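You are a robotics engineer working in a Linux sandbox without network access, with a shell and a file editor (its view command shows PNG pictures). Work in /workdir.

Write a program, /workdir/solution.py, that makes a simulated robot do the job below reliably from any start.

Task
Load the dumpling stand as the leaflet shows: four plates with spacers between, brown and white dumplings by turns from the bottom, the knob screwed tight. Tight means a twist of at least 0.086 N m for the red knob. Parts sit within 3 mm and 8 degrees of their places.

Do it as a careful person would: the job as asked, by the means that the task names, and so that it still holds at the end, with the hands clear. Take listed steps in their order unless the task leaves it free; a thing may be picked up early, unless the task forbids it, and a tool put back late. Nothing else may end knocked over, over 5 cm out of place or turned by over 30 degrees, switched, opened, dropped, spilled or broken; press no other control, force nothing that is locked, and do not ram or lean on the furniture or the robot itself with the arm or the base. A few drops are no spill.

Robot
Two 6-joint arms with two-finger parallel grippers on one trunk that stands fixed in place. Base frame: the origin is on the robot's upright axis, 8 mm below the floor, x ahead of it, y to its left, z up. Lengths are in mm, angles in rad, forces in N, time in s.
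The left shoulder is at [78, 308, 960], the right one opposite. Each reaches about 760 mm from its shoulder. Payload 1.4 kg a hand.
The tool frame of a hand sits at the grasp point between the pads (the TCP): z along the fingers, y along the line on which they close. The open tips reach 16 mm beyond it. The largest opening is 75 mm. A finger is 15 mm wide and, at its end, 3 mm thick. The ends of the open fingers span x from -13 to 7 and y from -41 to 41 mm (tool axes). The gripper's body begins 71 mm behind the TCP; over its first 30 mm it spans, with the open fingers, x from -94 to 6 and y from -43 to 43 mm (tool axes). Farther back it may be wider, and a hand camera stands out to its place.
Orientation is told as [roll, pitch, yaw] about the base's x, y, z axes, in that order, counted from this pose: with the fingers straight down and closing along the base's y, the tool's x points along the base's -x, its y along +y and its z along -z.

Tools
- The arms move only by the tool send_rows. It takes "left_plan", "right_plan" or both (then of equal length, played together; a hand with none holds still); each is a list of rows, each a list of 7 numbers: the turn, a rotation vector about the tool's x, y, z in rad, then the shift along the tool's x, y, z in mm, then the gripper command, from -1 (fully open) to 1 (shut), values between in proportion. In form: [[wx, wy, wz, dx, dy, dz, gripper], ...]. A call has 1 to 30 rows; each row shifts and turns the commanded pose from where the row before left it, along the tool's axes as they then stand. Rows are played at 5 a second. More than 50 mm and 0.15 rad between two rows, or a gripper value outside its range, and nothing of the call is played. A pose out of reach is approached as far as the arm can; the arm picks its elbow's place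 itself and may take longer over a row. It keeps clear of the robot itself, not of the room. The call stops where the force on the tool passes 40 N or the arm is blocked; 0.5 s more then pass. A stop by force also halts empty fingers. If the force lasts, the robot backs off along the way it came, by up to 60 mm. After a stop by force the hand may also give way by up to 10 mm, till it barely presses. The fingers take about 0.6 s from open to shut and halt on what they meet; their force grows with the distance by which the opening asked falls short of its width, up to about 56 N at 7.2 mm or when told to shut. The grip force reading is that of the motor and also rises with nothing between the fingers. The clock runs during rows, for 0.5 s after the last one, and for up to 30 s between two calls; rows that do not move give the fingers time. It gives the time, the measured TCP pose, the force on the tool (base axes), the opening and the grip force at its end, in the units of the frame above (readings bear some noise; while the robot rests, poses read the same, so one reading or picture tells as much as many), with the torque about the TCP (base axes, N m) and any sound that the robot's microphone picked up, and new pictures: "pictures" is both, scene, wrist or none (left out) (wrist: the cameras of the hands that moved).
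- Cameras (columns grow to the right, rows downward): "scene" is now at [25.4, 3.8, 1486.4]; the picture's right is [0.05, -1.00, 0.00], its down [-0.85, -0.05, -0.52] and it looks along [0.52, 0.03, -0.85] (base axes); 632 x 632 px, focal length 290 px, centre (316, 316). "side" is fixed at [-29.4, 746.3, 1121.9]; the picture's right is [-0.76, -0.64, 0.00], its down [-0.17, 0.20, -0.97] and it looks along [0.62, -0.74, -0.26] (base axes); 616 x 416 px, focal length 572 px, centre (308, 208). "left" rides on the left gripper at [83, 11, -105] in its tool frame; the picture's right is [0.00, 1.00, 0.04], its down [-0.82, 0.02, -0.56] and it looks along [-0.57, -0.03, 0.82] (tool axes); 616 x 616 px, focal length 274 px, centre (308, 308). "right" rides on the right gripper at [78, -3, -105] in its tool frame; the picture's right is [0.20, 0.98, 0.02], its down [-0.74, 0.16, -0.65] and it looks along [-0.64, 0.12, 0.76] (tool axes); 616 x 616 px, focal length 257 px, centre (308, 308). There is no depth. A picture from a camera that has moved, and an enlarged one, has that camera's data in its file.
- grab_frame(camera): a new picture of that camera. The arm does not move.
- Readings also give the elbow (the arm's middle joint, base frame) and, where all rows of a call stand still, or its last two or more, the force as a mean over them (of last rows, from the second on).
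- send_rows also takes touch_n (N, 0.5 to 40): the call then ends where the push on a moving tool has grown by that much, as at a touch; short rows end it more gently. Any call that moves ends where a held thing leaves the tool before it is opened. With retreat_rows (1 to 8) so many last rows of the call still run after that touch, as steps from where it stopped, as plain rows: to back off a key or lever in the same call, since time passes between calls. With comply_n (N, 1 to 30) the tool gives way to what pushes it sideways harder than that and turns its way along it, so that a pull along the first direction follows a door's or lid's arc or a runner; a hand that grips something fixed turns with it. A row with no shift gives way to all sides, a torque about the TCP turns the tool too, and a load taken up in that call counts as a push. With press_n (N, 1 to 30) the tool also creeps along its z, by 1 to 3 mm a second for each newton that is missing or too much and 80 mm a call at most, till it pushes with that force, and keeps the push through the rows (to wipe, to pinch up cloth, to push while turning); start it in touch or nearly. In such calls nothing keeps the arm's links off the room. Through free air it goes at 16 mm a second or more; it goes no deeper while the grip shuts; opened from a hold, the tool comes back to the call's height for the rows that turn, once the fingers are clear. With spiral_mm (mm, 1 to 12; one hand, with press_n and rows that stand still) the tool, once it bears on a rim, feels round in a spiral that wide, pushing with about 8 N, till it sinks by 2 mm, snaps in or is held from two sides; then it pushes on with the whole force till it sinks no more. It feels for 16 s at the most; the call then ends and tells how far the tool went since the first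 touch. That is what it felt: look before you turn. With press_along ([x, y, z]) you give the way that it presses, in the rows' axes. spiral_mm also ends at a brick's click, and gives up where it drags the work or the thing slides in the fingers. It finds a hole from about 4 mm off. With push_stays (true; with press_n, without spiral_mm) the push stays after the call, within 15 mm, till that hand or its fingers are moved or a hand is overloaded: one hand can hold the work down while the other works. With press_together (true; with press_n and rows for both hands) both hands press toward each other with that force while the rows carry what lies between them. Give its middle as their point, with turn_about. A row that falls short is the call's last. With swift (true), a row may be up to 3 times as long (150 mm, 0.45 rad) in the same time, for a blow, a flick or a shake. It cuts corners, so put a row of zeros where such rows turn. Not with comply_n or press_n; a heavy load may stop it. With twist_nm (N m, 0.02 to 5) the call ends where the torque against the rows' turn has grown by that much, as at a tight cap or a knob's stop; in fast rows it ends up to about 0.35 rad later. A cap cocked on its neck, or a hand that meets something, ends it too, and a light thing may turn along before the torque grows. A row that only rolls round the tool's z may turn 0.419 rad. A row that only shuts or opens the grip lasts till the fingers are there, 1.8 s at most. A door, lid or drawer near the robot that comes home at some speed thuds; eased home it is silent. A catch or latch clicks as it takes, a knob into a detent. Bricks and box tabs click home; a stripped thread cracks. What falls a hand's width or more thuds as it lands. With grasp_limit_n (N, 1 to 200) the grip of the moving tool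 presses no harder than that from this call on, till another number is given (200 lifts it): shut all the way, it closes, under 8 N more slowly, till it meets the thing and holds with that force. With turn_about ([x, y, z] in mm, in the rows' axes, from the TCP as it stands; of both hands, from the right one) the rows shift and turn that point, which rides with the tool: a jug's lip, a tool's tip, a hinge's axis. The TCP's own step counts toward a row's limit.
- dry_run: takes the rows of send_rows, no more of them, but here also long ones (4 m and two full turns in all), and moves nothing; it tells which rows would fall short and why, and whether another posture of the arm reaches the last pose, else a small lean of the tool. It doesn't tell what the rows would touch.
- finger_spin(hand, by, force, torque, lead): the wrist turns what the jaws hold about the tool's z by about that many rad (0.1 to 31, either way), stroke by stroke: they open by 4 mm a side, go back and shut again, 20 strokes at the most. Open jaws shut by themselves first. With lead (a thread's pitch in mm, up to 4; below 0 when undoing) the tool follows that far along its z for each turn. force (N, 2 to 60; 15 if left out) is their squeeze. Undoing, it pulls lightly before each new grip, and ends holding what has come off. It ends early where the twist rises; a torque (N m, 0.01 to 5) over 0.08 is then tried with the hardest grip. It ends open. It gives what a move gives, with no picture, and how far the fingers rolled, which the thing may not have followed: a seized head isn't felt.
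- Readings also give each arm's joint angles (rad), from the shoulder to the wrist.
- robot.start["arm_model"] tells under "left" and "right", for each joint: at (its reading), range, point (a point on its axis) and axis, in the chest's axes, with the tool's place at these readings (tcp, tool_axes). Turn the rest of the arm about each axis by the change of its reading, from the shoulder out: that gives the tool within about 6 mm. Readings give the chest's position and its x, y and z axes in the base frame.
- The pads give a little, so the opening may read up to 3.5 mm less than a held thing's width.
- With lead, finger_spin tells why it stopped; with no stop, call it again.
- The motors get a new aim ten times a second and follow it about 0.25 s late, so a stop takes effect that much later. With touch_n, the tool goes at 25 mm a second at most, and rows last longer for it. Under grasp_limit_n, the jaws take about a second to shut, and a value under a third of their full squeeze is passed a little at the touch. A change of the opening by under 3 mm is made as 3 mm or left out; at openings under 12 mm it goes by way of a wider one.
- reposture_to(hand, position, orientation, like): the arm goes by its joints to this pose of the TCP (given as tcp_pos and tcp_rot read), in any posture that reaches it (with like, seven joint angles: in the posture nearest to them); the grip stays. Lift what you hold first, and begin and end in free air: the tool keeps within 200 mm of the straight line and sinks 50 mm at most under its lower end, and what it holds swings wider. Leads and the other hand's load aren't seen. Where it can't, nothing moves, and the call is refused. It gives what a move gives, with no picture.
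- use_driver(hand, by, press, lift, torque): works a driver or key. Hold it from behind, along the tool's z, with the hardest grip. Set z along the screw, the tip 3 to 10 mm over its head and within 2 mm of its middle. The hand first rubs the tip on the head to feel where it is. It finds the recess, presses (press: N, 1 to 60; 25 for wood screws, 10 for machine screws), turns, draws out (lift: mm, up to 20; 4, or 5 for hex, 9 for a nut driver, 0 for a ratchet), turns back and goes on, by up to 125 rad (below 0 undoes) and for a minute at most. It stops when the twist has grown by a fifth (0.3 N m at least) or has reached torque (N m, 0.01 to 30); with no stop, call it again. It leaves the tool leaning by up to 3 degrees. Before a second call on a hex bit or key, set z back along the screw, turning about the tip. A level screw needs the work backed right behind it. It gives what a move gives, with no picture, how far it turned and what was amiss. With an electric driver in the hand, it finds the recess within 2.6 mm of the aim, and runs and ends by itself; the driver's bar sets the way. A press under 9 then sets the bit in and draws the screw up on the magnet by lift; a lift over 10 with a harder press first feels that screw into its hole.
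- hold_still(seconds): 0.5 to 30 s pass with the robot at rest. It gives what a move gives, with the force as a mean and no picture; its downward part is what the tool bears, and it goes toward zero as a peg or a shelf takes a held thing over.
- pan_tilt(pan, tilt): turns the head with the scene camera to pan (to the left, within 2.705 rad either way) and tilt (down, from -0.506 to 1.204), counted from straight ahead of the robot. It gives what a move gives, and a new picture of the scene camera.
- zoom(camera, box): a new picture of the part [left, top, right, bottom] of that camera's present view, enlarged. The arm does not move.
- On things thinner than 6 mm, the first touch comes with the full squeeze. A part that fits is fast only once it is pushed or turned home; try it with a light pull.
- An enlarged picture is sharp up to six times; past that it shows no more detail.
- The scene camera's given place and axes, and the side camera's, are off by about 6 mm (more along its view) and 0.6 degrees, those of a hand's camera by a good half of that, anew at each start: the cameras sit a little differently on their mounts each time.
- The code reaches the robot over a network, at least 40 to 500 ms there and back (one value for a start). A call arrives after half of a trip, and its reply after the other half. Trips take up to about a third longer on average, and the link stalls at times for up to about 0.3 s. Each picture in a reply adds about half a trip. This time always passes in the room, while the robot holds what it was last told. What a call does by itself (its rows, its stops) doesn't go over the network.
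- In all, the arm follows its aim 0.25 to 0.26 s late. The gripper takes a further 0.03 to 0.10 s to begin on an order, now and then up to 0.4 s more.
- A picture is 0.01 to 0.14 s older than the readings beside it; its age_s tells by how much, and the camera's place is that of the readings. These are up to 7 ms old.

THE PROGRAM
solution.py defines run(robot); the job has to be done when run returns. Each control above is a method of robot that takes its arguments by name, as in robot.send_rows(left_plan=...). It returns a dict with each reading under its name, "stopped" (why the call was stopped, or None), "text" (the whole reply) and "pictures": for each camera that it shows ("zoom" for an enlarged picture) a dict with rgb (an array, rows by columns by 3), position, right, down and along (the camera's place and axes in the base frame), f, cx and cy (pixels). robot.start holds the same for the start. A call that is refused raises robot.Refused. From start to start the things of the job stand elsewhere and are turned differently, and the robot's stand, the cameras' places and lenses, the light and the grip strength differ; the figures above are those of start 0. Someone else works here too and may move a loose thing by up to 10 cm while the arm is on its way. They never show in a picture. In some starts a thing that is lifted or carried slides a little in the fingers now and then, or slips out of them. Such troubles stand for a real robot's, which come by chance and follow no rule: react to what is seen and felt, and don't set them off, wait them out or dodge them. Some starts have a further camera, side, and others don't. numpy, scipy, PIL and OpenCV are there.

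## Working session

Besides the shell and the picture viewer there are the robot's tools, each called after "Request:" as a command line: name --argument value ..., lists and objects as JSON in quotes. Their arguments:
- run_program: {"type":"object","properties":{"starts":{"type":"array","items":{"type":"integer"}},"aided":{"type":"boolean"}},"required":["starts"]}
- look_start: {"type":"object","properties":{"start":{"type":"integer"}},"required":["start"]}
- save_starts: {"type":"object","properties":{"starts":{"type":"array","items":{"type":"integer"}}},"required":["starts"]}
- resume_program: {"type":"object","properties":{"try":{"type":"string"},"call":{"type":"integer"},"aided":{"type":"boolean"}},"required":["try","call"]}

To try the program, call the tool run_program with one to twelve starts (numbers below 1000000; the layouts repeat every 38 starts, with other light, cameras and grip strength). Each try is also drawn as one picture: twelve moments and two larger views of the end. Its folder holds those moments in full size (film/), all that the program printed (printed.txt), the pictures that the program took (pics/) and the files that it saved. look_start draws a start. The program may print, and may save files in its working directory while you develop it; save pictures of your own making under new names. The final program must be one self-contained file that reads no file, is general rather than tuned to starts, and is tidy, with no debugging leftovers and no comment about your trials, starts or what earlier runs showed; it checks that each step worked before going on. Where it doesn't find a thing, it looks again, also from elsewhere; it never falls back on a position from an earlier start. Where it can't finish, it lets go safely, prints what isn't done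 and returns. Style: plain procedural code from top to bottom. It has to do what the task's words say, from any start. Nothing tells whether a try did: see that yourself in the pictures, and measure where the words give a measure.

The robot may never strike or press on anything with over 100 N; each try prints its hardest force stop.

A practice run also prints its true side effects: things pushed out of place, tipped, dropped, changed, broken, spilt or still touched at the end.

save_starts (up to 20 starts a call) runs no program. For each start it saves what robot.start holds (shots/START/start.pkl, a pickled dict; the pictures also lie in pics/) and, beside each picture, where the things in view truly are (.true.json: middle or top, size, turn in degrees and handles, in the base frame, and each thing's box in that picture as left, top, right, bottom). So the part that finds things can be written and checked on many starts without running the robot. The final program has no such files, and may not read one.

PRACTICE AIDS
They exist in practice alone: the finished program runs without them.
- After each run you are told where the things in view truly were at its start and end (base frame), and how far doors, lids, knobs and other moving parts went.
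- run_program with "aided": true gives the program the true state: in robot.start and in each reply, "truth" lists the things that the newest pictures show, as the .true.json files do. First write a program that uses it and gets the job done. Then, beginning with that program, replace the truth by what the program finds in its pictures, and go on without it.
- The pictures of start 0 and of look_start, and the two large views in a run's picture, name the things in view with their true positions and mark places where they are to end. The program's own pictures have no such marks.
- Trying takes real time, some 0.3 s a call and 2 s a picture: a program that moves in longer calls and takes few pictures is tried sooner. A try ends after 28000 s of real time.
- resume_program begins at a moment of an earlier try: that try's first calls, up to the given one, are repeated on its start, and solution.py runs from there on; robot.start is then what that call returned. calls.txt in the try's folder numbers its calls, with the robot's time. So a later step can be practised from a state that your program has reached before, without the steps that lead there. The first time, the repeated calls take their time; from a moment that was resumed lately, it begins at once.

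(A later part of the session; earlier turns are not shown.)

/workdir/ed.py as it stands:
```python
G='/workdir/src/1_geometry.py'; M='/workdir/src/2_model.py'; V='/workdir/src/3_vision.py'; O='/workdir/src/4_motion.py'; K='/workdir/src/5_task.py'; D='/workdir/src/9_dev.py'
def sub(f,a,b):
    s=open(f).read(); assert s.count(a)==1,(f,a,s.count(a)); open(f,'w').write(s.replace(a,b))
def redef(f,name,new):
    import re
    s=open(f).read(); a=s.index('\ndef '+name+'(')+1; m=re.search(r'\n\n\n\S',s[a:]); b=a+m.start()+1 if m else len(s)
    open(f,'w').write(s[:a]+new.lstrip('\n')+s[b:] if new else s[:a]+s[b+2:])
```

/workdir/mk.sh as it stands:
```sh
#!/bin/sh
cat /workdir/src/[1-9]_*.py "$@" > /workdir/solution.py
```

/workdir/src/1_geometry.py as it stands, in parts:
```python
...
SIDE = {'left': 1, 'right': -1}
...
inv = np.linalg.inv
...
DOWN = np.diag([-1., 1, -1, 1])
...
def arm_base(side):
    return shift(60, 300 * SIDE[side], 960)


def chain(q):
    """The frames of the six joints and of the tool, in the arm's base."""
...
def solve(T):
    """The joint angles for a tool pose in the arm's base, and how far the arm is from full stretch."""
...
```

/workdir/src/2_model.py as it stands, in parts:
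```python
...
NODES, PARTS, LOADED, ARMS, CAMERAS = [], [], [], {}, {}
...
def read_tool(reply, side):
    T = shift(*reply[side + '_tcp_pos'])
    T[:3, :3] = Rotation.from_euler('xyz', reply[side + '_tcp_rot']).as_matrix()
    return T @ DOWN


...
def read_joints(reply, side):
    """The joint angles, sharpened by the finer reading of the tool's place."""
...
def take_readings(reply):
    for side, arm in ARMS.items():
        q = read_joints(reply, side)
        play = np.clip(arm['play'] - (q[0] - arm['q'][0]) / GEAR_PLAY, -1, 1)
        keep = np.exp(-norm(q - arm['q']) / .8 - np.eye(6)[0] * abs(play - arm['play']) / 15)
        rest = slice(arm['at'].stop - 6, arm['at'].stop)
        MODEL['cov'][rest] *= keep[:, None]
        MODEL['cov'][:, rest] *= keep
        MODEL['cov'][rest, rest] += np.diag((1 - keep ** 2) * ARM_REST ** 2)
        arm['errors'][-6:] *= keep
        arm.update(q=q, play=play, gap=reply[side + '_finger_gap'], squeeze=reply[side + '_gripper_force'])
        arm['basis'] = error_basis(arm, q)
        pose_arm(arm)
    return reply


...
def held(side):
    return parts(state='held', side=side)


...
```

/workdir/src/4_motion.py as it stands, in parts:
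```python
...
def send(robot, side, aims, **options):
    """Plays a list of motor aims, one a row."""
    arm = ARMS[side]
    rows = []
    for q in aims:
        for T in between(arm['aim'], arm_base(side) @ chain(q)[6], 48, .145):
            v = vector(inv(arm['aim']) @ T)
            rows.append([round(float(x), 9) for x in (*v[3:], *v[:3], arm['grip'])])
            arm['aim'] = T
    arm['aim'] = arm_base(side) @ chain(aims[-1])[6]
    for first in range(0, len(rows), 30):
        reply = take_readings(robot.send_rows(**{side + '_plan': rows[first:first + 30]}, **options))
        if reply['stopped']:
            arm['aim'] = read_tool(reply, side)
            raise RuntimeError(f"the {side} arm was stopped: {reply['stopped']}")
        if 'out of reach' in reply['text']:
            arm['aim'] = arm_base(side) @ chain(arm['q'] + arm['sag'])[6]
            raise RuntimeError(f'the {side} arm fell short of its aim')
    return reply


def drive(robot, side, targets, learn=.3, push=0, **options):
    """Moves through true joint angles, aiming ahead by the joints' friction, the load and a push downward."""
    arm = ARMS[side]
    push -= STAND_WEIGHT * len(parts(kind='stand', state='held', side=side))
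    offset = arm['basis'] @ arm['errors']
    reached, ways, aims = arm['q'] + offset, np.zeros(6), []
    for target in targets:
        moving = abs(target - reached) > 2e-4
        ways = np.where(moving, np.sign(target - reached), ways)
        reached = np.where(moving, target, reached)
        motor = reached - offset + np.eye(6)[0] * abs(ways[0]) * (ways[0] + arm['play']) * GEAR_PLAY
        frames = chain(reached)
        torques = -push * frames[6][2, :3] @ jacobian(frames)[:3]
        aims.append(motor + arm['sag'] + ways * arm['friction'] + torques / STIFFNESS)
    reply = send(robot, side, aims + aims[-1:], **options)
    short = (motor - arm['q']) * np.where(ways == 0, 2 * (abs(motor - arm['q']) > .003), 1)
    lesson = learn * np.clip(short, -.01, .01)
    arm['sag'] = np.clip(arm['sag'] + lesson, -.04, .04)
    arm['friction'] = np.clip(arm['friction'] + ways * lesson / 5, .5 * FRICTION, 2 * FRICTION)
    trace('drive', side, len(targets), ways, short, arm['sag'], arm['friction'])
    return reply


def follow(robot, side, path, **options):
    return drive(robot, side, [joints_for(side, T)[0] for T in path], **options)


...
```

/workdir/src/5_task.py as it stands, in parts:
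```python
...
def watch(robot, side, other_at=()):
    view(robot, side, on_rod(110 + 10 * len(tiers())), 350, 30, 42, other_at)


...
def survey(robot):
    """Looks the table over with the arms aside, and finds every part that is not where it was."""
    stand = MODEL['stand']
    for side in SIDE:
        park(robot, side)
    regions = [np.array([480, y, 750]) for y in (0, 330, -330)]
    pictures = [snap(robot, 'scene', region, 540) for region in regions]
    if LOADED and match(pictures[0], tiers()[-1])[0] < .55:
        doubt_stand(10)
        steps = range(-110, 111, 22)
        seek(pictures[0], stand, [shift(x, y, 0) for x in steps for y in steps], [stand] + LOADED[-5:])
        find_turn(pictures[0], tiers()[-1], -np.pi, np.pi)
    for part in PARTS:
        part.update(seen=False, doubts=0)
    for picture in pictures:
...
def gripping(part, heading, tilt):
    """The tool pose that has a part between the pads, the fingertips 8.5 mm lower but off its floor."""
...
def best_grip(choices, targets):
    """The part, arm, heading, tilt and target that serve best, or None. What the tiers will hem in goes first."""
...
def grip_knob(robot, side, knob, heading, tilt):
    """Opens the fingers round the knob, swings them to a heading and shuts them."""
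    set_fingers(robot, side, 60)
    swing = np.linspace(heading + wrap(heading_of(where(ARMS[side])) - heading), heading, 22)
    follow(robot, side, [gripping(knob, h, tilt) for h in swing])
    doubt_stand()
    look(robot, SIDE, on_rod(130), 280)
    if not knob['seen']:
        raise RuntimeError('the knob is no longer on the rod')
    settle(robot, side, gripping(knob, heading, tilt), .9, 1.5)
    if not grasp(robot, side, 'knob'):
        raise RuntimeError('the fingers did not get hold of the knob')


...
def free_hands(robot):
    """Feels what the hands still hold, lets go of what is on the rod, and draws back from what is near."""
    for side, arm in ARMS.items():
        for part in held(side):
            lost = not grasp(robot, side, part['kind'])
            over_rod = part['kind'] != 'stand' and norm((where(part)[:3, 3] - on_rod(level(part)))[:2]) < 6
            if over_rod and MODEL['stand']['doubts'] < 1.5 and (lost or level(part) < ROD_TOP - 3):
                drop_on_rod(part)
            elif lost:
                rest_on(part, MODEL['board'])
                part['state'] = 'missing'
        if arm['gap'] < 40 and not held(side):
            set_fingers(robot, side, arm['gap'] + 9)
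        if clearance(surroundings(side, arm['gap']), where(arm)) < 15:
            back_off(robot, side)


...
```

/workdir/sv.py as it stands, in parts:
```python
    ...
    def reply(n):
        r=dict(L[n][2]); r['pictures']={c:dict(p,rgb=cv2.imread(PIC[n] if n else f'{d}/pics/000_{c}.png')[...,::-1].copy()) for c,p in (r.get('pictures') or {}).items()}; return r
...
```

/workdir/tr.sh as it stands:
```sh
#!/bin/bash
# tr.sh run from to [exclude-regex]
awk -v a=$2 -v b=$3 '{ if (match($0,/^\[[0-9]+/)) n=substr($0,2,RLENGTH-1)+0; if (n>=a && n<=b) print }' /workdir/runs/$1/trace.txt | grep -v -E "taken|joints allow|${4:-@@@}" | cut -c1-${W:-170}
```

```bash
cd /workdir && grep -h "out of reach" runs/01[79]*/trace.txt | cut -c1-260 | head -5; cat > /tmp/e.py <<'EOF'
from ed import *
sub(O, '''            arm['aim'] = read_tool(reply, side)
            raise''', '''            for each in SIDE:
                ARMS[each]['aim'] = read_tool(reply, each)
            raise''')
sub(O, '''def drive(robot''', '''def anchor(robot, side):
    """States a resting arm's aim outright, as small errors add up over many rows."""
    arm = ARMS[side]
    T = arm_base(side) @ chain(arm['q'] + arm['sag'])[6]
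    angles = Rotation.from_matrix((T @ DOWN)[:3, :3]).as_euler('xyz')
    with contextlib.suppress(robot.Refused):
        take_readings(robot.reposture_to(hand=side, position=T[:3, 3].tolist(), orientation=angles.tolist(),
                                         like=arm['posture']))
        arm['aim'] = T


def drive(robot''')
sub(M, '''        arm.update(q=q, play=play, gap=reply[side + '_finger_gap'], squeeze=reply[side + '_gripper_force'])
''', '''        arm.update(q=q, play=play, posture=list(reply[side + '_joint angles']), gap=reply[side + '_finger_gap'],
                   squeeze=reply[side + '_gripper_force'])
''')
EOF
PYTHONPATH=. python3 /tmp/e.py; cat > /tmp/x.py <<'EOF'
RESUME='/workdir/runs/019_start19/c0179.pkl'
def load(robot):
    take_readings(robot.hold_still(seconds=.5))
    for s in SIDE: ARMS[s]['sag'] *= 0; anchor(robot, s)
    arm = ARMS['right']
    def show(r): print(r['time_s'], r['right_tcp_pos'], 1e3 * (read_joints(r, 'right') - solve(inv(arm_base('right')) @ arm['aim'])[0]))
    q = arm['q'].copy()
    for i in range(5):
        r = send(robot, 'right', [q - .06 * np.sin(t) for t in np.linspace(0, np.pi, 14)] + [q]); show(r)
        anchor(robot, 'left')
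    for i in range(2):
        r = send(robot, 'right', [q + .06 * np.sin(t) for t in np.linspace(0, np.pi, 14)] + [q]); show(r)
def withdraw(robot): pass
EOF
./mk.sh /tmp/x.py
```

```text
[832 1382s] TEXT send_rows ["right hand out of reach, approached as far as the arm can: row 3 (row 3: the arm can't take that pose from this posture; short by 7.0 mm and 0.0 rad)"]
[755 1422s] TEXT send_rows ['left hand out of reach, approached as far as the arm can: row 8 (row 8: the arm would meet the other arm; short by 7.0 mm and 0.017 rad)']
[226 505s] TEXT send_rows ['right hand out of reach, approached as far as the arm can: row 9 (row 9: the arm would meet the other arm; short by 11.0 mm and 0.052 rad)']
[382 763s] TEXT send_rows ["left hand out of reach, approached as far as the arm can: row 17 (row 17: the arm would meet the robot's body; short by 15.0 mm and 0.035 rad)"]
[1010 1909s] TEXT send_rows ["left hand out of reach, approached as far as the arm can: row 12 (row 12: the arm would meet the robot's body; short by 11.0 mm and 0.035 rad)"]
```

Request:
resume_program --try "019_start19" --call 179 --aided true

```text
start 19: the program ran to its end; ended at 428 s after 15 calls; force stops 0; side effects: none; picture: runs/036_start19/film.png
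truly, at the start (base frame, mm): stand foot middle [512.0, 56.0, 830.0], turned -69.0 degrees; steamer plate middle [492.0, 257.0, 750.0], turned -9.0 degrees; brown dumpling middle [422.0, -88.0, 760.0], turned 103.0 degrees; brown dumpling middle [504.0, -75.0, 760.0], turned -60.0 degrees; brown dumpling middle [554.0, -58.0, 760.0], turned -113.0 degrees; black spacer middle [367.0, 84.0, 749.0], turned 61.0 degrees; steamer plate middle [460.0, 402.0, 750.0], turned -121.0 degrees; white dumpling middle [442.0, -221.0, 760.0], turned 40.0 degrees; white dumpling middle [506.0, -219.0, 760.0], turned 15.0 degrees; white dumpling middle [583.0, -197.0, 760.0], turned -168.0 degrees; black spacer middle [388.0, 49.0, 749.0], turned 69.0 degrees; steamer plate middle [347.0, 214.0, 750.0], turned 41.0 degrees; brown dumpling middle [447.0, -147.0, 760.0], turned -156.0 degrees; brown dumpling middle [496.0, -149.0, 760.0], turned 14.0 degrees; brown dumpling middle [565.0, -130.0, 760.0], turned 131.0 degrees; black spacer middle [413.0, -8.0, 749.0], turned -65.0 degrees
truly, at the end (base frame, mm): stand foot middle [512.0, 56.0, 830.0], turned -69.0 degrees; steamer plate middle [492.0, 257.0, 750.0], turned -9.0 degrees; brown dumpling middle [422.0, -88.0, 760.0], turned 102.0 degrees; brown dumpling middle [479.0, 71.0, 775.0], turned -95.0 degrees; brown dumpling middle [554.0, -58.0, 760.0], turned -113.0 degrees; black spacer middle [367.0, 84.0, 749.0], turned 61.0 degrees; steamer plate middle [513.0, 56.0, 767.0], turned -113.0 degrees; white dumpling middle [442.0, -221.0, 760.0], turned 40.0 degrees; white dumpling middle [506.0, -219.0, 760.0], turned 15.0 degrees; white dumpling middle [583.0, -197.0, 760.0], turned -168.0 degrees; black spacer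 middle [388.0, 49.0, 749.0], turned 69.0 degrees; steamer plate middle [347.0, 214.0, 750.0], turned 41.0 degrees; brown dumpling middle [447.0, -148.0, 760.0], turned -156.0 degrees; brown dumpling middle [496.0, -149.0, 760.0], turned 14.0 degrees; brown dumpling middle [565.0, -130.0, 760.0], turned 131.0 degrees; black spacer middle [413.0, -8.0, 749.0], turned -65.0 degrees
400.5 [452.8, -116.5, 998.0] [ -6.25 -13.53  -4.36  -7.56  -9.41 -11.04]
405.2 [453.7, -115.3, 998.0] [ -4.21  -7.8  -12.15  -4.76  -9.96  -9.19]
409.9 [451.5, -115.4, 998.3] [ -3.27 -17.77   0.54 -10.56  -9.51  -5.23]
414.8 [452.8, -114.1, 996.3] [ -0.34  -4.22 -12.07  -3.26 -11.69  -7.62]
419.5 [453.1, -114.4, 997.5] [ -2.33  -5.33 -14.25  -2.23  -9.27  -4.96]
424.2 [443.9, -109.6, 983.1] [ 9.64 15.45  3.2   8.77  2.1  11.75]
427.9 [444.3, -109.8, 981.3] [ 7.18 22.65 -0.13 12.12  7.23  8.58]
```

```bash
cd /workdir && grep -H "out of reach" runs/019*/trace.txt | sed 's/TEXT.*arm can://; s/trace.txt//' | cut -c1-200; cat > /tmp/s.py <<'EOF'
import pickle,numpy as np
np.set_printoptions(precision=2,suppress=True,linewidth=200)
for run,c in (('019_start10',755),('019_start11',226),('019_start12',382),('019_start14',1010),('019_start16',555),('019_start2',1067)):
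    log=pickle.load(open(f'runs/{run}/log.pkl','rb'))
    s='left' if 'left_plan' in log[c][1] else 'right'; o='left' if s=='right' else 'right'
    p=[r for n,k,r in log[:c] if 'left_tcp_pos' in r][-1]; r=log[c][2]
    print(run,s,len(log[c][1][s+'_plan']),'from',p[s+'_tcp_pos'],p[s+'_joint angles'],'to',r[s+'_tcp_pos'],r[s+'_joint angles'],'other',r[o+'_tcp_pos'])
EOF
python3 /tmp/s.py
```

```text
runs/019_start10/:[755 1422s]  row 8 (row 8: the arm would meet the other arm; short by 7.0 mm and 0.017 rad)']
runs/019_start11/:[226 505s]  row 9 (row 9: the arm would meet the other arm; short by 11.0 mm and 0.052 rad)']
runs/019_start12/:[382 763s]  row 17 (row 17: the arm would meet the robot's body; short by 15.0 mm and 0.035 rad)"]
runs/019_start14/:[1010 1909s]  row 12 (row 12: the arm would meet the robot's body; short by 11.0 mm and 0.035 rad)"]
runs/019_start14/:[1013 1913s]  row 2 (row 2: the arm would meet the robot's body; short by 7.0 mm and 0.035 rad)"]
runs/019_start14/:[1016 1917s]  row 3 (row 3: the arm would meet the robot's body; short by 11.0 mm and 0.07 rad)"]
runs/019_start16/:[555 1054s]  row 1 (row 1: the arm would meet the robot's body; short by 36.0 mm and 0.087 rad)"]
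runs/019_start16/:[1641 2359s]  row 11 (row 11: the arm would meet the robot's body; short by 9.0 mm and 0.035 rad)"]
runs/019_start16/:[1644 2362s]  row 1 (row 1: the arm would meet the robot's body; short by 14.0 mm and 0.035 rad)"]
runs/019_start16/:[1647 2365s]  row 1 (row 1: the arm would meet the robot's body; short by 18.0 mm and 0.035 rad)"]
runs/019_start16/:[1650 2368s]  row 1 (row 1: the arm would meet the robot's body; short by 18.0 mm and 0.035 rad)"]
runs/019_start16/:[1653 2371s]  row 1 (row 1: the arm would meet the robot's body; short by 18.0 mm and 0.035 rad)"]
runs/019_start16/:[1656 2373s]  row 1 (row 1: the arm would meet the robot's body; short by 18.0 mm and 0.035 rad)"]
runs/019_start2/:[1067 2199s]  row 2 (row 2: joint 4 at its end (1 is at the shoulder); short by 10.0 mm and 0.0 rad)']
runs/019_start2/:[1068 2200s]  row 1 (row 1: joint 4 at its end (1 is at the shoulder); short by 7.0 mm and 0.017 rad)']
runs/019_start2/:[1069 2201s]  row 1 (row 1: joint 4 at its end (1 is at the shoulder); short by 6.0 mm and 0.017 rad)']
runs/019_start2/:[1070 2202s]  row 1 (row 1: joint 4 at its end (1 is at the shoulder); short by 7.0 mm and 0.017 rad)']
runs/019_start2/:[1071 2203s]  row 1 (row 1: joint 4 at its end (1 is at the shoulder); short by 8.0 mm and 0.017 rad)']
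runs/019_start2/:[1072 2204s]  row 1 (row 1: joint 4 at its end (1 is at the shoulder); short by 8.0 mm and 0.017 rad)']
runs/019_start2/:[1073 2205s]  row 1 (row 1: joint 4 at its end (1 is at the shoulder); short by 8.0 mm and 0.017 rad)']
runs/019_start2/:[1074 2206s]  row 1 (row 1: joint 4 at its end (1 is at the shoulder); short by 7.0 mm and 0.017 rad)']
019_start10 left 29 from [369.8, 152.0, 862.7] [0.812, 0.25, 0.0, 2.279, 0.232, 2.583, 0.883] to [370.9, 187.8, 948.7] [0.726, 0.105, 0.0, 2.033, 0.771, 2.588, 0.977] other [398.2, -18.3, 1007.6]
019_start11 right 14 from [480.5, -74.9, 839.1] [0.625, 0.609, 0.0, 1.689, 0.349, 2.121, 0.679] to [428.2, 44.8, 817.1] [0.827, 0.714, 0.0, 1.587, 0.298, 1.897, 0.393] other [466.3, 108.3, 1041.1]
019_start12 left 29 from [362.6, 161.8, 798.3] [0.522, 0.222, 0.0, 2.744, -0.684, 1.775, 0.073] to [275.4, 295.5, 949.3] [0.105, -0.668, 0.0, 2.477, 0.703, 1.717, 0.147] other [469.5, -113.6, 1010.8]
019_start14 left 29 from [302.6, 137.8, 814.6] [0.466, 0.017, 0.0, 2.929, -0.709, 1.307, -0.175] to [271.7, 226.8, 924.1] [0.066, -0.623, 0.0, 2.592, 0.539, 1.157, -0.197] other [364.3, -247.8, 1043.2]
019_start16 left 10 from [300.5, 118.0, 795.5] [0.672, 0.112, 0.0, 2.686, -0.316, 1.648, 0.126] to [300.5, 118.0, 795.5] [0.672, 0.112, 0.0, 2.686, -0.316, 1.648, 0.126] other [406.8, -89.1, 1024.4]
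019_start2 left 30 from [175.5, 460.3, 1041.3] [-0.963, -0.236, 0.0, 1.772, 1.44, 1.515, -0.136] to [132.2, 449.2, 1055.4] [-1.133, -0.349, 0.0, 1.787, 1.524, 1.491, -0.255] other [227.3, -460.8, 1026.7]
```

```bash
cd /workdir && cat > /tmp/e.py <<'EOF'
from ed import *
sub(K, '''        for side in SIDE:
            watch(robot, side)
        grip = best_grip(choices, [target])''', '''        for side in SIDE:
            watch(robot, side)
            anchor(robot, side)
        grip = best_grip(choices, [target])''')
sub(K, '''    follow(robot, side, [gripping(knob, h, tilt) for h in swing])
''', '''    follow(robot, side, [gripping(knob, h, tilt) for h in swing])
    anchor(robot, side)
''')
sub(K, '''    for side, arm in ARMS.items():
        for part in held(side):
            lost''', '''    for side, arm in ARMS.items():
        anchor(robot, side)
        for part in held(side):
            lost''')
EOF
PYTHONPATH=. python3 /tmp/e.py; W=190 ./tr.sh 019_start6 540 575 "drive|settle"; W=190 ./tr.sh 019_start3 590 622 "drive|settle"
```

```text
[540 1154s] look right sight<start_on_rod s=0.939 11 pl0*:0.79/2(-0.3 -0.1 0.1|0.1 0.2)
[541 1156s] TRUTH steamer plate (418.0, -118.0, 945.0, 2, 107.0)
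[542 1157s] TRUTH steamer plate (421.0, -120.0, 945.0, 2, 108.0)
[543 1159s] TRUTH steamer plate (421.0, -120.0, 945.0, 2, 107.0)
[544 1160s] TRUTH steamer plate (422.0, -119.0, 950.0, 1, 109.0)
[545 1161s] TRUTH steamer plate (422.0, -120.0, 946.0, 1, 108.0)
[546 1162s] TRUTH steamer plate (420.0, -119.0, 945.0, 1, 108.0)
[547 1163s] TRUTH steamer plate (421.0, -120.0, 948.0, 1, 108.0)
[548 1164s] TRUTH steamer plate (422.0, -122.0, 945.0, 1, 108.0)
[549 1166s] TRUTH steamer plate (423.0, -120.0, 946.0, 1, 108.0)
[550 1167s] TRUTH steamer plate (421.0, -121.0, 946.0, 1, 108.0)
[551 1167s] look left sight<start_on_rod s=0.939 6 pl0*:0.86/0(0.1 -0.1 0.1|0.2 -0.3)
[552 1167s] look right sight<start_on_rod s=0.939 5 pl0*:0.82/2(-0.6 -0.1 -0.4|0.0 0.1)
[553 1169s] TRUTH steamer plate (422.0, -122.0, 946.0, 1, 108.0)
[554 1170s] TRUTH steamer plate (422.0, -122.0, 945.0, 1, 105.0)
[555 1172s] TRUTH steamer plate (422.0, -122.0, 945.0, 1, 104.0)
[557 1174s] TRUTH steamer plate (422.0, -122.0, 946.0, 1, 105.0)
[561 1179s] TRUTH steamer plate (423.0, -124.0, 951.0, 0, 105.0)
[562 1181s] TRUTH steamer plate (422.0, -124.0, 929.0, 2, 105.0)
[562 1181s] NOTE dip -20.06 [-0.34  1.29]
[563 1184s] TRUTH steamer plate (422.0, -124.0, 899.0, 1, 104.0)
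[564 1186s] TRUTH brown dumpling (419.0, -161.0, 787.0, 0, -97.0)
[564 1186s] TRUTH steamer plate (422.0, -124.0, 877.0, 1, 104.0)
[565 1187s] TRUTH stand foot (422.0, -124.0, 842.0, 0, -82.0)
[565 1187s] TRUTH steamer plate (422.0, -125.0, 821.0, 1, -3.0)
[565 1187s] TRUTH white dumpling (392.0, -105.0, 831.0, 1, 151.0)
[565 1187s] TRUTH black spacer (422.0, -124.0, 800.0, 1, -27.0)
[565 1187s] TRUTH steamer plate (423.0, -124.0, 865.0, 1, 103.0)
[565 1187s] TRUTH black spacer (423.0, -124.0, 843.0, 1, -28.0)
[565 1187s] NOTE lowered -0.71
[566 1188s] TRUTH steamer plate (422.0, -125.0, 821.0, 0, -3.0)
[566 1188s] TRUTH white dumpling (392.0, -105.0, 830.0, 0, 151.0)
[566 1188s] TRUTH black spacer (422.0, -124.0, 800.0, 0, -27.0)
[567 1190s] TRUTH steamer plate (423.0, -125.0, 865.0, 0, 103.0)
[568 1193s] TRUTH steamer plate (422.0, -124.0, 865.0, 0, 75.0)
[568 1193s] TRUTH black spacer (422.0, -124.0, 843.0, 0, -29.0)
[570 1197s] look left inspect<thread s=0.939 11 pl0:0.29/2
[571 1197s] look right inspect<thread s=0.939 8 pl0:0.27/2
[571 1197s] NOTE placed False [0. 0.] 0.00 0.00
[571 1197s] NOTE TROUBLE the plate does not sit on the stand 
[571 1197s] STEP 10 plate steel [('pl0', 1.6)]
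[590 1097s] TRUTH black spacer (563.0, 101.0, 945.0, 2, -112.0)
[592 1098s] look left sight<start_on_rod s=0.968 4 sp18*:0.85/1(-0.2 0.1 -0.1|1.3 0.0)
[593 1098s] look right sight<start_on_rod s=0.968 4 sp18*:1.00/4(0.2 -0.1 -0.5|0.5 -0.2)
[594 1100s] TRUTH black spacer (563.0, 100.0, 944.0, 2, -111.0)
[595 1101s] TRUTH black spacer (563.0, 99.0, 942.0, 2, -112.0)
[596 1102s] TRUTH black spacer (563.0, 99.0, 941.0, 2, -112.0)
[597 1103s] TRUTH black spacer (563.0, 99.0, 938.0, 2, -112.0)
[598 1104s] TRUTH brown dumpling (539.0, 110.0, 786.0, 0, 176.0)
[598 1104s] TRUTH black spacer (563.0, 99.0, 937.0, 2, -112.0)
[599 1105s] TRUTH black spacer (563.0, 99.0, 937.0, 2, -111.0)
[600 1106s] TRUTH black spacer (562.0, 100.0, 937.0, 1, -112.0)
[601 1107s] TRUTH black spacer (563.0, 100.0, 937.0, 2, -111.0)
[602 1108s] TRUTH black spacer (562.0, 100.0, 936.0, 2, -112.0)
[603 1109s] TRUTH black spacer (563.0, 99.0, 936.0, 1, -112.0)
[604 1111s] TRUTH black spacer (552.0, 104.0, 911.0, 3, -112.0)
[604 1111s] NOTE dip -39.56 [-23.01  10.43]
[605 1114s] TRUTH steamer plate (574.0, 94.0, 821.0, 0, -112.0)
[605 1114s] TRUTH brown dumpling (606.0, 116.0, 786.0, 0, -129.0)
[605 1114s] TRUTH white dumpling (605.0, 120.0, 830.0, 0, -124.0)
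[605 1114s] TRUTH black spacer (565.0, 102.0, 889.0, 1, -111.0)
[606 1116s] TRUTH black spacer (564.0, 102.0, 871.0, 1, -111.0)
[607 1118s] TRUTH black spacer (565.0, 102.0, 853.0, 1, -111.0)
[608 1119s] TRUTH brown dumpling (579.0, 56.0, 786.0, 0, 139.0)
[608 1119s] TRUTH black spacer (565.0, 102.0, 843.0, 0, -111.0)
[608 1119s] NOTE lowered -0.97
[609 1120s] TRUTH steamer plate (574.0, 95.0, 821.0, 1, -112.0)
[609 1120s] TRUTH black spacer (574.0, 96.0, 799.0, 1, -136.0)
[609 1120s] TRUTH white dumpling (604.0, 120.0, 831.0, 1, -124.0)
[609 1120s] TRUTH white dumpling (538.0, 108.0, 830.0, 1, 131.0)
[609 1120s] TRUTH black spacer (564.0, 103.0, 843.0, 1, -111.0)
[610 1122s] TRUTH white dumpling (537.0, 108.0, 830.0, 0, 131.0)
[610 1122s] TRUTH black spacer (559.0, 108.0, 837.0, 46, -119.0)
[611 1124s] TRUTH steamer plate (575.0, 95.0, 821.0, 0, -104.0)
[611 1124s] TRUTH white dumpling (602.0, 124.0, 830.0, 0, -116.0)
[611 1124s] TRUTH white dumpling (537.0, 105.0, 830.0, 0, 131.0)
[611 1124s] TRUTH black spacer (562.0, 106.0, 831.0, 0, -107.0)
[613 1128s] look left inspect<thread s=0.968 15 sp18:0.20/1
[614 1128s] look right inspect<thread s=0.968 11 sp18:0.29/5
[614 1128s] NOTE placed False [0. 0.] -0.01 0.00
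[614 1128s] NOTE TROUBLE the spacer does not sit on the stand 
[614 1128s] STEP 9 spacer black [('sp18', 1.1)]
[619 1140s] look scene survey<recover s=0.968 17 sp18:0.37/3
[619 1140s] look scene survey<recover s=0.968 10 sp18:0.42/3
[619 1140s] look scene survey<recover s=0.968 6 
[619 1140s] cand sp18 0.44 [632. 116. 752.] lean 90.00
[619 1140s] FOUND sp18 0.41 [582. 110. 817.] lean 86.27 0.67
[621 1153s] PLAN -inf
[621 1153s] PLAN -inf
[621 1153s] PLAN -inf
[621 1153s] NOTE TROUBLE no spacer can be reached 
[621 1153s] STEP 9 spacer black []
```

```bash
cd /workdir && cat runs/017*/trace.txt | grep "NOTE dip" | python3 -c "
import sys,re,numpy as np
A=np.array([[float(x) for x in re.findall(r'-?\d+\.\d*',l.split('dip')[1])] for l in sys.stdin]); d=np.hypot(A[:,1],A[:,2])
print(len(A),np.sort(d).round(1)[-15:],np.sort(A[:,0]).round()[::3])"; W=190 ./tr.sh 019_start3 594 606 "TRUTH"; W=200 ./tr.sh 019_start6 88 112 "drive|settle"; grep final runs/019_start8/trace.txt | cut -c1-100; grep -c "" runs/019_start8/trace.txt; grep "STEP" runs/019_start8/trace.txt | cut -c1-60 | tr '\n' ' '
```

```text
96 [1.4 1.4 1.4 1.4 1.4 1.4 1.4 1.4 1.4 1.4 1.5 1.5 1.6 1.6 1.7] [-20. -18. -17. -17. -17. -17. -17. -16. -16. -16. -16. -15. -15. -15.
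 -15. -14. -14. -14. -14. -14. -14. -13. -13. -12. -12. -12. -11. -11.
 -10.  -9.  -5.  -4.]
[594 1100s]   drive left 1 [ 0  1 -1  0  0 -1] [ -0.   26.6 -56.4  16.7  -7.1  -1.8] F [0.9, 0.1, 0.8] gap 16.50
[595 1101s]   drive left 1 [ 0  1 -1  0 -1  1] [ -0.   23.9 -60.   24.3  -0.7   2.8] F [0.5, -0.6, 1.0] gap 16.50
[596 1102s]   drive left 1 [ 0  1 -1  0  0 -1] [ -0.   18.6 -52.1   8.5  -0.    0.2] F [0.1, -0.5, 0.6] gap 16.50
[597 1103s]   drive left 1 [ 0  1 -1  0  0 -1] [  0.   19.  -64.9  35.2  -0.   -5.4] F [1.6, 0.0, -0.2] gap 16.50
[598 1104s]   drive left 1 [ 0  1 -1  0  0 -1] [ -0.   13.3 -54.2  12.1   0.   -2. ] F [1.1, -1.0, 0.6] gap 16.50
[599 1105s]   drive left 1 [ 0  1 -1  0  0 -1] [  0.   12.3 -52.6   8.4  -0.    6.6] F [1.1, 0.0, 0.6] gap 16.50
[600 1106s]   drive left 1 [ 0  1 -1  1 -1  1] [ -0.   21.3 -76.3  30.   -1.6  -1.9] F [-1.2, 0.6, -0.4] gap 16.50
[601 1107s]   drive left 1 [ 0  1 -1  1  0 -1] [  0.   21.8 -76.5  30.3 -11.7   2.5] F [-1.4, 0.5, -0.9] gap 16.50
[602 1108s]   drive left 1 [ 0  1 -1  1 -1  1] [ -0.   21.1 -75.2  26.4  -1.4  -1.1] F [-1.1, 0.7, -0.6] gap 16.50
[603 1109s]   drive left 1 [ 0  1 -1  0  0 -1] [ -0.   12.9 -58.2  21.4  -0.   -2.7] F [0.0, 0.5, 0.8] gap 16.50
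[603 1109s]  settle start_on_rod<thread left 9 [10.96 -4.9  14.84]
[604 1111s]   drive left 5 [0 1 0 0 0 0] [   0.    31.7 -159.9   88.    -9.1   -0. ] F [-1.1, 0.9, 0.3] gap 16.50
[604 1111s] NOTE dip -39.56 [-23.01  10.43]
[605 1114s]   drive left 10 [-1  1 -1 -1  1 -1] [ -3.4  25.7 -56.1  17.5 -10.9  -1.2] F [-4.0, 1.9, 0.4] gap 16.50
[606 1116s]   drive left 6 [-1  1 -1 -1 -1 -1] [ -1.8  22.4 -53.8  15.2  -9.2  -0.9] F [-4.0, 2.0, 0.0] gap 16.50
[89 212s] look left inspect<set_in s=0.941 17 
[90 212s] look right inspect<set_in s=0.941 8 
[90 212s] NOTE placed True 0.44 3.48 0.20
[90 212s] STEP 2 dumpling brown []
[92 218s] look left turn_plate<present_well s=0.941 10 
[93 218s] look right turn_plate<present_well s=0.941 4 
[95 223s] NOTE drag [np.float64(9.0), np.float64(11.0)] [[6, 6, 6, 6, 6, 6, 6, 6, 6, 6, 12, 12, 12, 12, 12, 12, 6], [52, 52, 52, 49, 49, 49, 49, 49, 49, 49, 49, 49, 49, 49, 49, 49, 52]]
[95 223s] NOTE turn left -70.00 slip -0.00
[96 229s] TRUTH steamer plate (426.0, -101.0, 778.0, 2, -166.0)
[96 229s] TRUTH brown dumpling (417.0, -65.0, 787.0, 2, -46.0)
[97 229s] seek pl3 [0.18 0.2  0.24 0.26 0.3  0.65 0.72 0.72 0.51 0.39]
[97 229s] look left turn_plate<present_well s=0.941 8 
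[97 229s] NOTE turn left -70.00 slip -19.55
[98 237s] TRUTH steamer plate (426.0, -101.0, 778.0, 2, 126.0)
[98 237s] TRUTH brown dumpling (456.0, -78.0, 787.0, 2, -114.0)
[99 237s] TRUTH steamer plate (426.0, -101.0, 778.0, 3, 125.0)
[99 237s] TRUTH brown dumpling (456.0, -78.0, 787.0, 3, -115.0)
[99 237s] seek pl3 [0.2  0.17 0.19 0.2  0.17 0.31 0.28 0.56 0.66 0.64]
[99 237s] look left turn_plate<present_well s=0.941 7 pl3:0.79/8(0.6 -0.0 0.6|2.7 -6.3)
[99 237s] NOTE turn left -6.27 slip -20.93
[100 240s] TRUTH steamer plate (426.0, -101.0, 778.0, 3, 120.0)
[100 240s] TRUTH brown dumpling (458.0, -82.0, 787.0, 3, -121.0)
[101 240s] TRUTH steamer plate (426.0, -101.0, 778.0, 3, 119.0)
[101 240s] seek pl3 [0.71 0.69]
[101 240s] look left turn_plate<present_well s=0.941 6 
[101 240s] NOTE turn left -0.05 slip -20.98
[102 244s] TRUTH steamer plate (426.0, -101.0, 778.0, 0, 120.0)
[102 244s] TRUTH brown dumpling (458.0, -82.0, 787.0, 0, -121.0)
[103 248s] TRUTH stand foot (422.0, -124.0, 841.0, 0, -82.0)
[103 248s] TRUTH steamer plate (421.0, -124.0, 778.0, 0, 152.0)
[103 248s] TRUTH brown dumpling (439.0, -92.0, 787.0, 0, -89.0)
[104 248s] look left inspect<turn_plate s=0.941 17 pl3:0.18/5 st4:0.63/22(-8.3 -4.3 0.2|0.1 0.1) br9:0.10/0
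[105 248s] look right inspect<turn_plate s=0.941 8 pl3:0.11/1 st4:0.36/11(2.2 -3.0 -0.3|0.2 -0.4) br9:0.14/1
[105 248s] NOTE TROUBLE the top plate did not turn as it should 
[105 248s] STEP 2 dumpling brown [('pl3', 2.3), ('br9', 1.7)]
[110 260s] seek st4 (np.int64(47), array([0.37, 0.37, 0.38, 0.38]))
[110 260s] seek pl3 (np.int64(27), array([0.52, 0.52, 0.53, 0.55]))
[110 260s] look scene survey<recover s=0.941 11 pl3:0.77/15(-13.5 33.4 1.4|3.1 1.3)
[110 260s] look scene survey<recover s=0.941 3 
[110 260s] look scene survey<recover s=0.941 17 
[1244 2151s] NOTE final pl2 True 0.00 0.78 0.26
[1244 2151s] NOTE final br8 False 0.00 1.57 0.43
[1244 2151s] NOTE final br10 True 0.00 0.99 0.34
[1244 2151s] NOTE final br7 True 0.00 0.44 0.27
[1244 2151s] NOTE final sp20 False 0.00 0.11 0.16
[1244 2151s] NOTE final pl3 True 0.00 0.77 0.32
[1244 2151s] NOTE final wh12 False 0.00 0.67 0.70
[1244 2151s] NOTE final wh14 True 0.00 0.98 0.20
[1244 2151s] NOTE final wh15 True 0.00 0.60 0.42
[1244 2151s] NOTE final sp18 False 0.00 0.51 0.18
[1244 2151s] NOTE final pl1 True 0.00 0.39 0.32
[1244 2151s] NOTE final br5 False 0.00 1.31 0.48
[1244 2151s] NOTE final br9 True 0.00 1.32 0.48
[1244 2151s] NOTE final br6 True 0.00 0.69 0.47
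[1244 2151s] NOTE final sp19 False 0.00 0.67 0.17
[1244 2151s] NOTE final pl0 True 0.00 0.78 0.27
[1244 2151s] NOTE final wh13 True 0.00 0.41 0.20
[1244 2151s] NOTE final wh16 True 0.00 1.28 0.64
[1244 2151s] NOTE final wh11 False 2.17 2.80 0.77
[1244 2151s] NOTE final kn17 True 0.00 0.49 0.42
2441
[1 1s] STEP 0 [] [6 8s] STEP 0 [] [26 74s] STEP 0 plate steel [] [95 188s] STEP 1 dumpling brown [] [123 236s] STEP 2 dumpling brown [] [167 321s] STEP 3 dumpling brown [] [179 342s] STEP 3 dumpling brown [] [204 390s] STEP 4 spacer black [] [240 452s] STEP 5 plate steel [] [273 511s] STEP 6 dumpling white [] [302 558s] STEP 7 dumpling white [] [343 634s] STEP 8 dumpling white [] [371 677s] STEP 9 spacer black [] [404 733s] STEP 10 plate steel [] [437 787s] STEP 11 dumpling brown [] [465 834s] STEP 12 dumpling brown [] [487 881s] STEP 12 dumpling brown [] [527 959s] STEP 13 dumpling brown [] [551 998s] STEP 14 spacer black [] [586 1053s] STEP 15 plate steel [] [626 1113s] STEP 16 dumpling white [] [636 1131s] STEP 16 dumpling white [] [672 1204s] STEP 17 dumpling white [] [704 1264s] STEP 17 dumpling white [] [740 1336s] STEP 18 dumpling white [] [767 1377s] STEP 19 knob red [] [812 1453s] STEP 20 0 [] [833 1487s] STEP 20 1 [] [854 1522s] STEP 20 2 [] [875 1558s] STEP 20 3 [] [896 1592s] STEP 20 4 [] [917 1627s] STEP 20 5 [] [938 1662s] STEP 20 6 [] [959 1697s] STEP 20 7 [] [980 1732s] STEP 20 8 [] [1001 1767s] STEP 20 9 [] [1022 1802s] STEP 20 10 [] [1043 1836s] STEP 20 11 [] [1064 1871s] STEP 20 12 [] [1085 1906s] STEP 20 13 [] [1106 1941s] STEP 20 14 [] [1127 1976s] STEP 20 15 [] [1148 2010s] STEP 20 16 [] [1169 2045s] STEP 20 17 [] [1204 2093s] STEP 20 18 [] [1233 2133s] STEP 20 19 [('wh11', 0.9)] [1240 2144s] STEP 20 [('wh11', 1.9)] 
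```

```bash
cd /workdir && grep "TRUTH stand foot" runs/019_start6/trace.txt | head -5; grep "TRUTH stand foot" runs/017_start6/trace.txt | head -5; W=200 ./tr.sh 019_start6 102 118 "TRUTH"; python3 - <<'EOF'
import pickle
log=pickle.load(open('/workdir/runs/019_start6/log.pkl','rb'))
print([ (t['centre'],t['yaw']) for t in log[0][2]['truth'] if t['name']=='stand foot'])
EOF
W=220 ./tr.sh 019_start8 1145 1246 "drive|settle|final|TRUTH (st|bl|br)" | tail -60
```

```text
[103 248s] TRUTH stand foot (422.0, -124.0, 841.0, 0, -82.0)
[565 1187s] TRUTH stand foot (422.0, -124.0, 842.0, 0, -82.0)
[675 1451s] TRUTH stand foot (422.0, -125.0, 842.0, 0, -82.0)
[691 1474s] TRUTH stand foot (425.0, -128.0, 843.0, 3, -82.0)
[697 1479s] TRUTH stand foot (422.0, -125.0, 841.0, 0, -82.0)
[23 68s] TRUTH stand foot (466.0, -133.0, 841.0, 0, -114.0)
[102 244s]   drive right 8 [-1 -1 -1  1  1 -1] [-0.3  6.1 -2.1  5.9 -2.1  0.2] F [-0.7, 0.2, -1.5] gap 0.00
[103 248s]   drive right 16 [-1  1 -1  1  1 -1] [-2.2 -2.2 -4.8  0.7  7.9 -4.7] F [-1.1, -0.1, -1.2] gap 74.80
[104 248s] look left inspect<turn_plate s=0.941 17 pl3:0.18/5 st4:0.63/22(-8.3 -4.3 0.2|0.1 0.1) br9:0.10/0
[105 248s] look right inspect<turn_plate s=0.941 8 pl3:0.11/1 st4:0.36/11(2.2 -3.0 -0.3|0.2 -0.4) br9:0.14/1
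[105 248s] NOTE TROUBLE the top plate did not turn as it should 
[105 248s] STEP 2 dumpling brown [('pl3', 2.3), ('br9', 1.7)]
[106 255s]   drive left 25 [ 1  1 -1  1  1 -1] [-5.6 14.  -9.4  0.4  4.6 -0.4] F [-0.6, -1.6, -1.7] gap 75.10
[107 260s]   drive right 21 [-1  1 -1  1 -1  1] [ 7.3 -2.4  0.1 -3.  -5.  11.1] F [-1.1, 0.2, -1.4] gap 74.80
[110 260s] seek st4 (np.int64(47), array([0.37, 0.37, 0.38, 0.38]))
[110 260s] seek pl3 (np.int64(27), array([0.52, 0.52, 0.53, 0.55]))
[110 260s] look scene survey<recover s=0.941 11 pl3:0.77/15(-13.5 33.4 1.4|3.1 1.3)
[110 260s] look scene survey<recover s=0.941 3 
[110 260s] look scene survey<recover s=0.941 17 
[111 274s]   drive left 25 [-1  1 -1  1 -1  1] [  6.7   5.5  -8.1  17.2 -13.1  11.9] F [-0.8, 0.7, -1.6] gap 75.10
[112 281s]   drive right 28 [ 1  1  1 -1 -1  1] [-2.2  0.5  1.2 -4.1 -1.  -3.1] F [-0.1, 0.6, 1.3] gap 0.00
[113 281s] look left turn_plate<present_well s=0.941 9 
[114 281s] look right turn_plate<present_well s=0.941 6 
[115 284s]   drive right 7 [-1  1  1 -1 -1  1] [ -1.3   9.5 -13.3  12.1  -2.5   0.4] F [0.4, -0.2, 1.3] gap 0.00
[116 286s]   drive right 1 [ 0  1  0 -1  1 -1] [-9.5 -2.   0.   6.5  5.1 -6.9] F [0.7, -0.3, 0.7] gap 0.00
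[116 286s]  settle turn_plate<present_well right 1 [-0.75 -1.02 -0.2 ]
[116 286s] NOTE drag [np.float64(11.0), np.float64(11.0)] [[-48, -48, -48, -48, -48, -48], [46, 46, 46, 46, 46, 46]]
[116 286s] NOTE turn left -35.31 slip -0.02
[117 290s]   drive right 16 [ 1  1 -1  1 -1  1] [ 1.1  1.5 -1.9 -5.2 -3.5 -3.7] F [-1.2, -1.4, 0.7] gap 0.00
[118 290s] seek pl3 [0.29 0.47 0.6  0.67 0.68 0.64]
[118 290s] look left turn_plate<present_well s=0.941 7 
[118 290s] NOTE turn left -8.74 slip -8.75
[([427.0, -101.0, 841.0], -111.0)]
[1209 2100s] TRUTH white dumpling (485.0, 122.0, 916.0, 0, 5.0)
[1210 2100s] seek st4 [0.82 0.8  0.64]
[1210 2100s] look right turn_knob<screw_down s=0.977 13 
[1210 2100s] NOTE knob turned -1.34 along 0.13 level 178.18 lean 0.01 M [0.04, 0.09, 0.07]
[1211 2102s] TRUTH white dumpling (485.0, 123.0, 916.0, 0, 5.0)
[1212 2102s] seek st4 [0.84 0.8  0.63]
[1212 2102s] look right turn_knob<screw_down s=0.977 13 
[1212 2102s] NOTE knob turned -16.34 along 0.02 level 178.17 lean 0.02 M [0.03, 0.01, 0.03]
[1213 2105s] TRUTH white dumpling (486.0, 122.0, 917.0, 0, 5.0)
[1213 2105s] TRUTH white dumpling (552.0, 127.0, 826.0, 0, -32.0)
[1214 2105s] seek st4 [0.85 0.81 0.61]
[1214 2105s] look right turn_knob<screw_down s=0.977 13 
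[1214 2105s] NOTE knob turned -31.34 along 0.27 level 178.14 lean 0.42 M [0.06, -0.33, 0.05]
[1215 2108s] TRUTH white dumpling (488.0, 130.0, 917.0, 1, -1.0)
[1215 2108s] TRUTH white dumpling (554.0, 129.0, 826.0, 1, -38.0)
[1215 2108s] TRUTH white dumpling (517.0, 72.0, 826.0, 1, -117.0)
[1216 2108s] seek st4 [0.78 0.82 0.78]
[1216 2108s] look right turn_knob<screw_down s=0.977 12 
[1216 2108s] NOTE knob turned -46.34 along 5.93 level 178.10 lean 0.45 M [0.13, -0.23, 0.09]
[1217 2110s] TRUTH white dumpling (494.0, 144.0, 917.0, 1, -13.0)
[1217 2110s] TRUTH white dumpling (558.0, 130.0, 826.0, 1, -49.0)
[1217 2110s] TRUTH white dumpling (511.0, 82.0, 826.0, 1, -128.0)
[1218 2110s] seek st4 [0.64 0.73 0.67]
[1218 2110s] look right turn_knob<screw_down s=0.977 13 pl0:0.91/9(-5.8 0.7 0.9|0.9 -3.9)
[1218 2110s] NOTE knob turned -61.34 along 11.37 level 178.04 lean 0.76 M [0.12, -0.25, 0.07]
[1219 2113s] TRUTH white dumpling (502.0, 155.0, 918.0, 2, -23.0)
[1219 2113s] TRUTH white dumpling (562.0, 131.0, 826.0, 2, -60.0)
[1219 2113s] TRUTH white dumpling (507.0, 92.0, 826.0, 2, -139.0)
[1220 2113s] seek st4 [0.66 0.73 0.72]
[1220 2113s] look right turn_knob<screw_down s=0.977 12 
[1220 2113s] NOTE knob turned -76.34 along 10.84 level 177.89 lean 1.02 M [0.13, -0.23, 0.13]
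[1221 2115s] TRUTH white dumpling (504.0, 155.0, 918.0, 2, -25.0)
[1221 2115s] TRUTH white dumpling (563.0, 129.0, 826.0, 2, -62.0)
[1221 2115s] TRUTH white dumpling (506.0, 92.0, 826.0, 2, -141.0)
[1222 2115s] seek st4 [0.81 0.79 0.76]
[1222 2115s] look right turn_knob<screw_down s=0.977 12 
[1222 2115s] NOTE knob turned -86.34 along 1.81 level 177.90 lean 0.94 M [0.05, -0.18, 0.11]
[1224 2118s] TRUTH white dumpling (502.0, 163.0, 916.0, 0, -26.0)
[1224 2118s] TRUTH white dumpling (562.0, 132.0, 826.0, 0, -62.0)
[1224 2118s] TRUTH white dumpling (505.0, 96.0, 826.0, 0, -141.0)
[1226 2124s] look left grip_knob<screw_down s=0.977 7 br6:0.48/1 wh16:0.13/0 wh13:0.36/0
[1227 2124s] look right grip_knob<screw_down s=0.977 13 wh11:0.11/0 wh13:0.40/2 wh12:0.55/0
[1233 2133s] NOTE gap 29.00 30.29 26.40
[1233 2133s] STEP 20 19 [('wh11', 0.9)]
[1234 2135s] TRUTH white dumpling (502.0, 165.0, 916.0, 0, -30.0)
[1234 2135s] TRUTH white dumpling (561.0, 130.0, 826.0, 0, -66.0)
[1234 2135s] TRUTH white dumpling (501.0, 98.0, 826.0, 0, -145.0)
[1235 2135s] seek st4 [0.82 0.82 0.68]
[1235 2135s] look right turn_knob<screw_down s=0.977 13 wh11:0.28/0 wh13:0.43/2
[1235 2135s] NOTE knob turned 28.66 along 4.18 level 178.00 lean 0.32 M [0.03, -0.05, 0.27]
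[1236 2138s] TRUTH white dumpling (509.0, 172.0, 916.0, 0, -40.0)
[1236 2138s] TRUTH white dumpling (560.0, 127.0, 826.0, 0, -76.0)
[1236 2138s] TRUTH white dumpling (496.0, 106.0, 826.0, 0, -155.0)
[1237 2138s] seek st4 [0.66 0.78 0.75]
[1237 2138s] look right turn_knob<screw_down s=0.977 14 wh11:0.33/0
[1237 2138s] NOTE knob turned 13.66 along 10.25 level 177.86 lean 0.49 M [-0.09, -0.02, 0.3]
[1240 2144s] STEP 20 [('wh11', 1.9)]
[1243 2151s] look left inspect s=0.977 12 wh16:0.45/0 wh11:0.48/0 wh13:0.54/1
[1244 2151s] look right inspect s=0.977 11 wh11:0.40/0
[1246 2164s] END 20 cpu 138.33
```

```bash
cd /workdir && python3 -c "
import cv2,numpy as np
I=[cv2.imread(f'runs/019_start8/o{n}.jpg') for n in (1226,1227,1243,1244)]
cv2.imwrite('/tmp/m.png',np.vstack([np.hstack(I[:2]),np.hstack(I[2:])]))"
```

```text
(no output)
```

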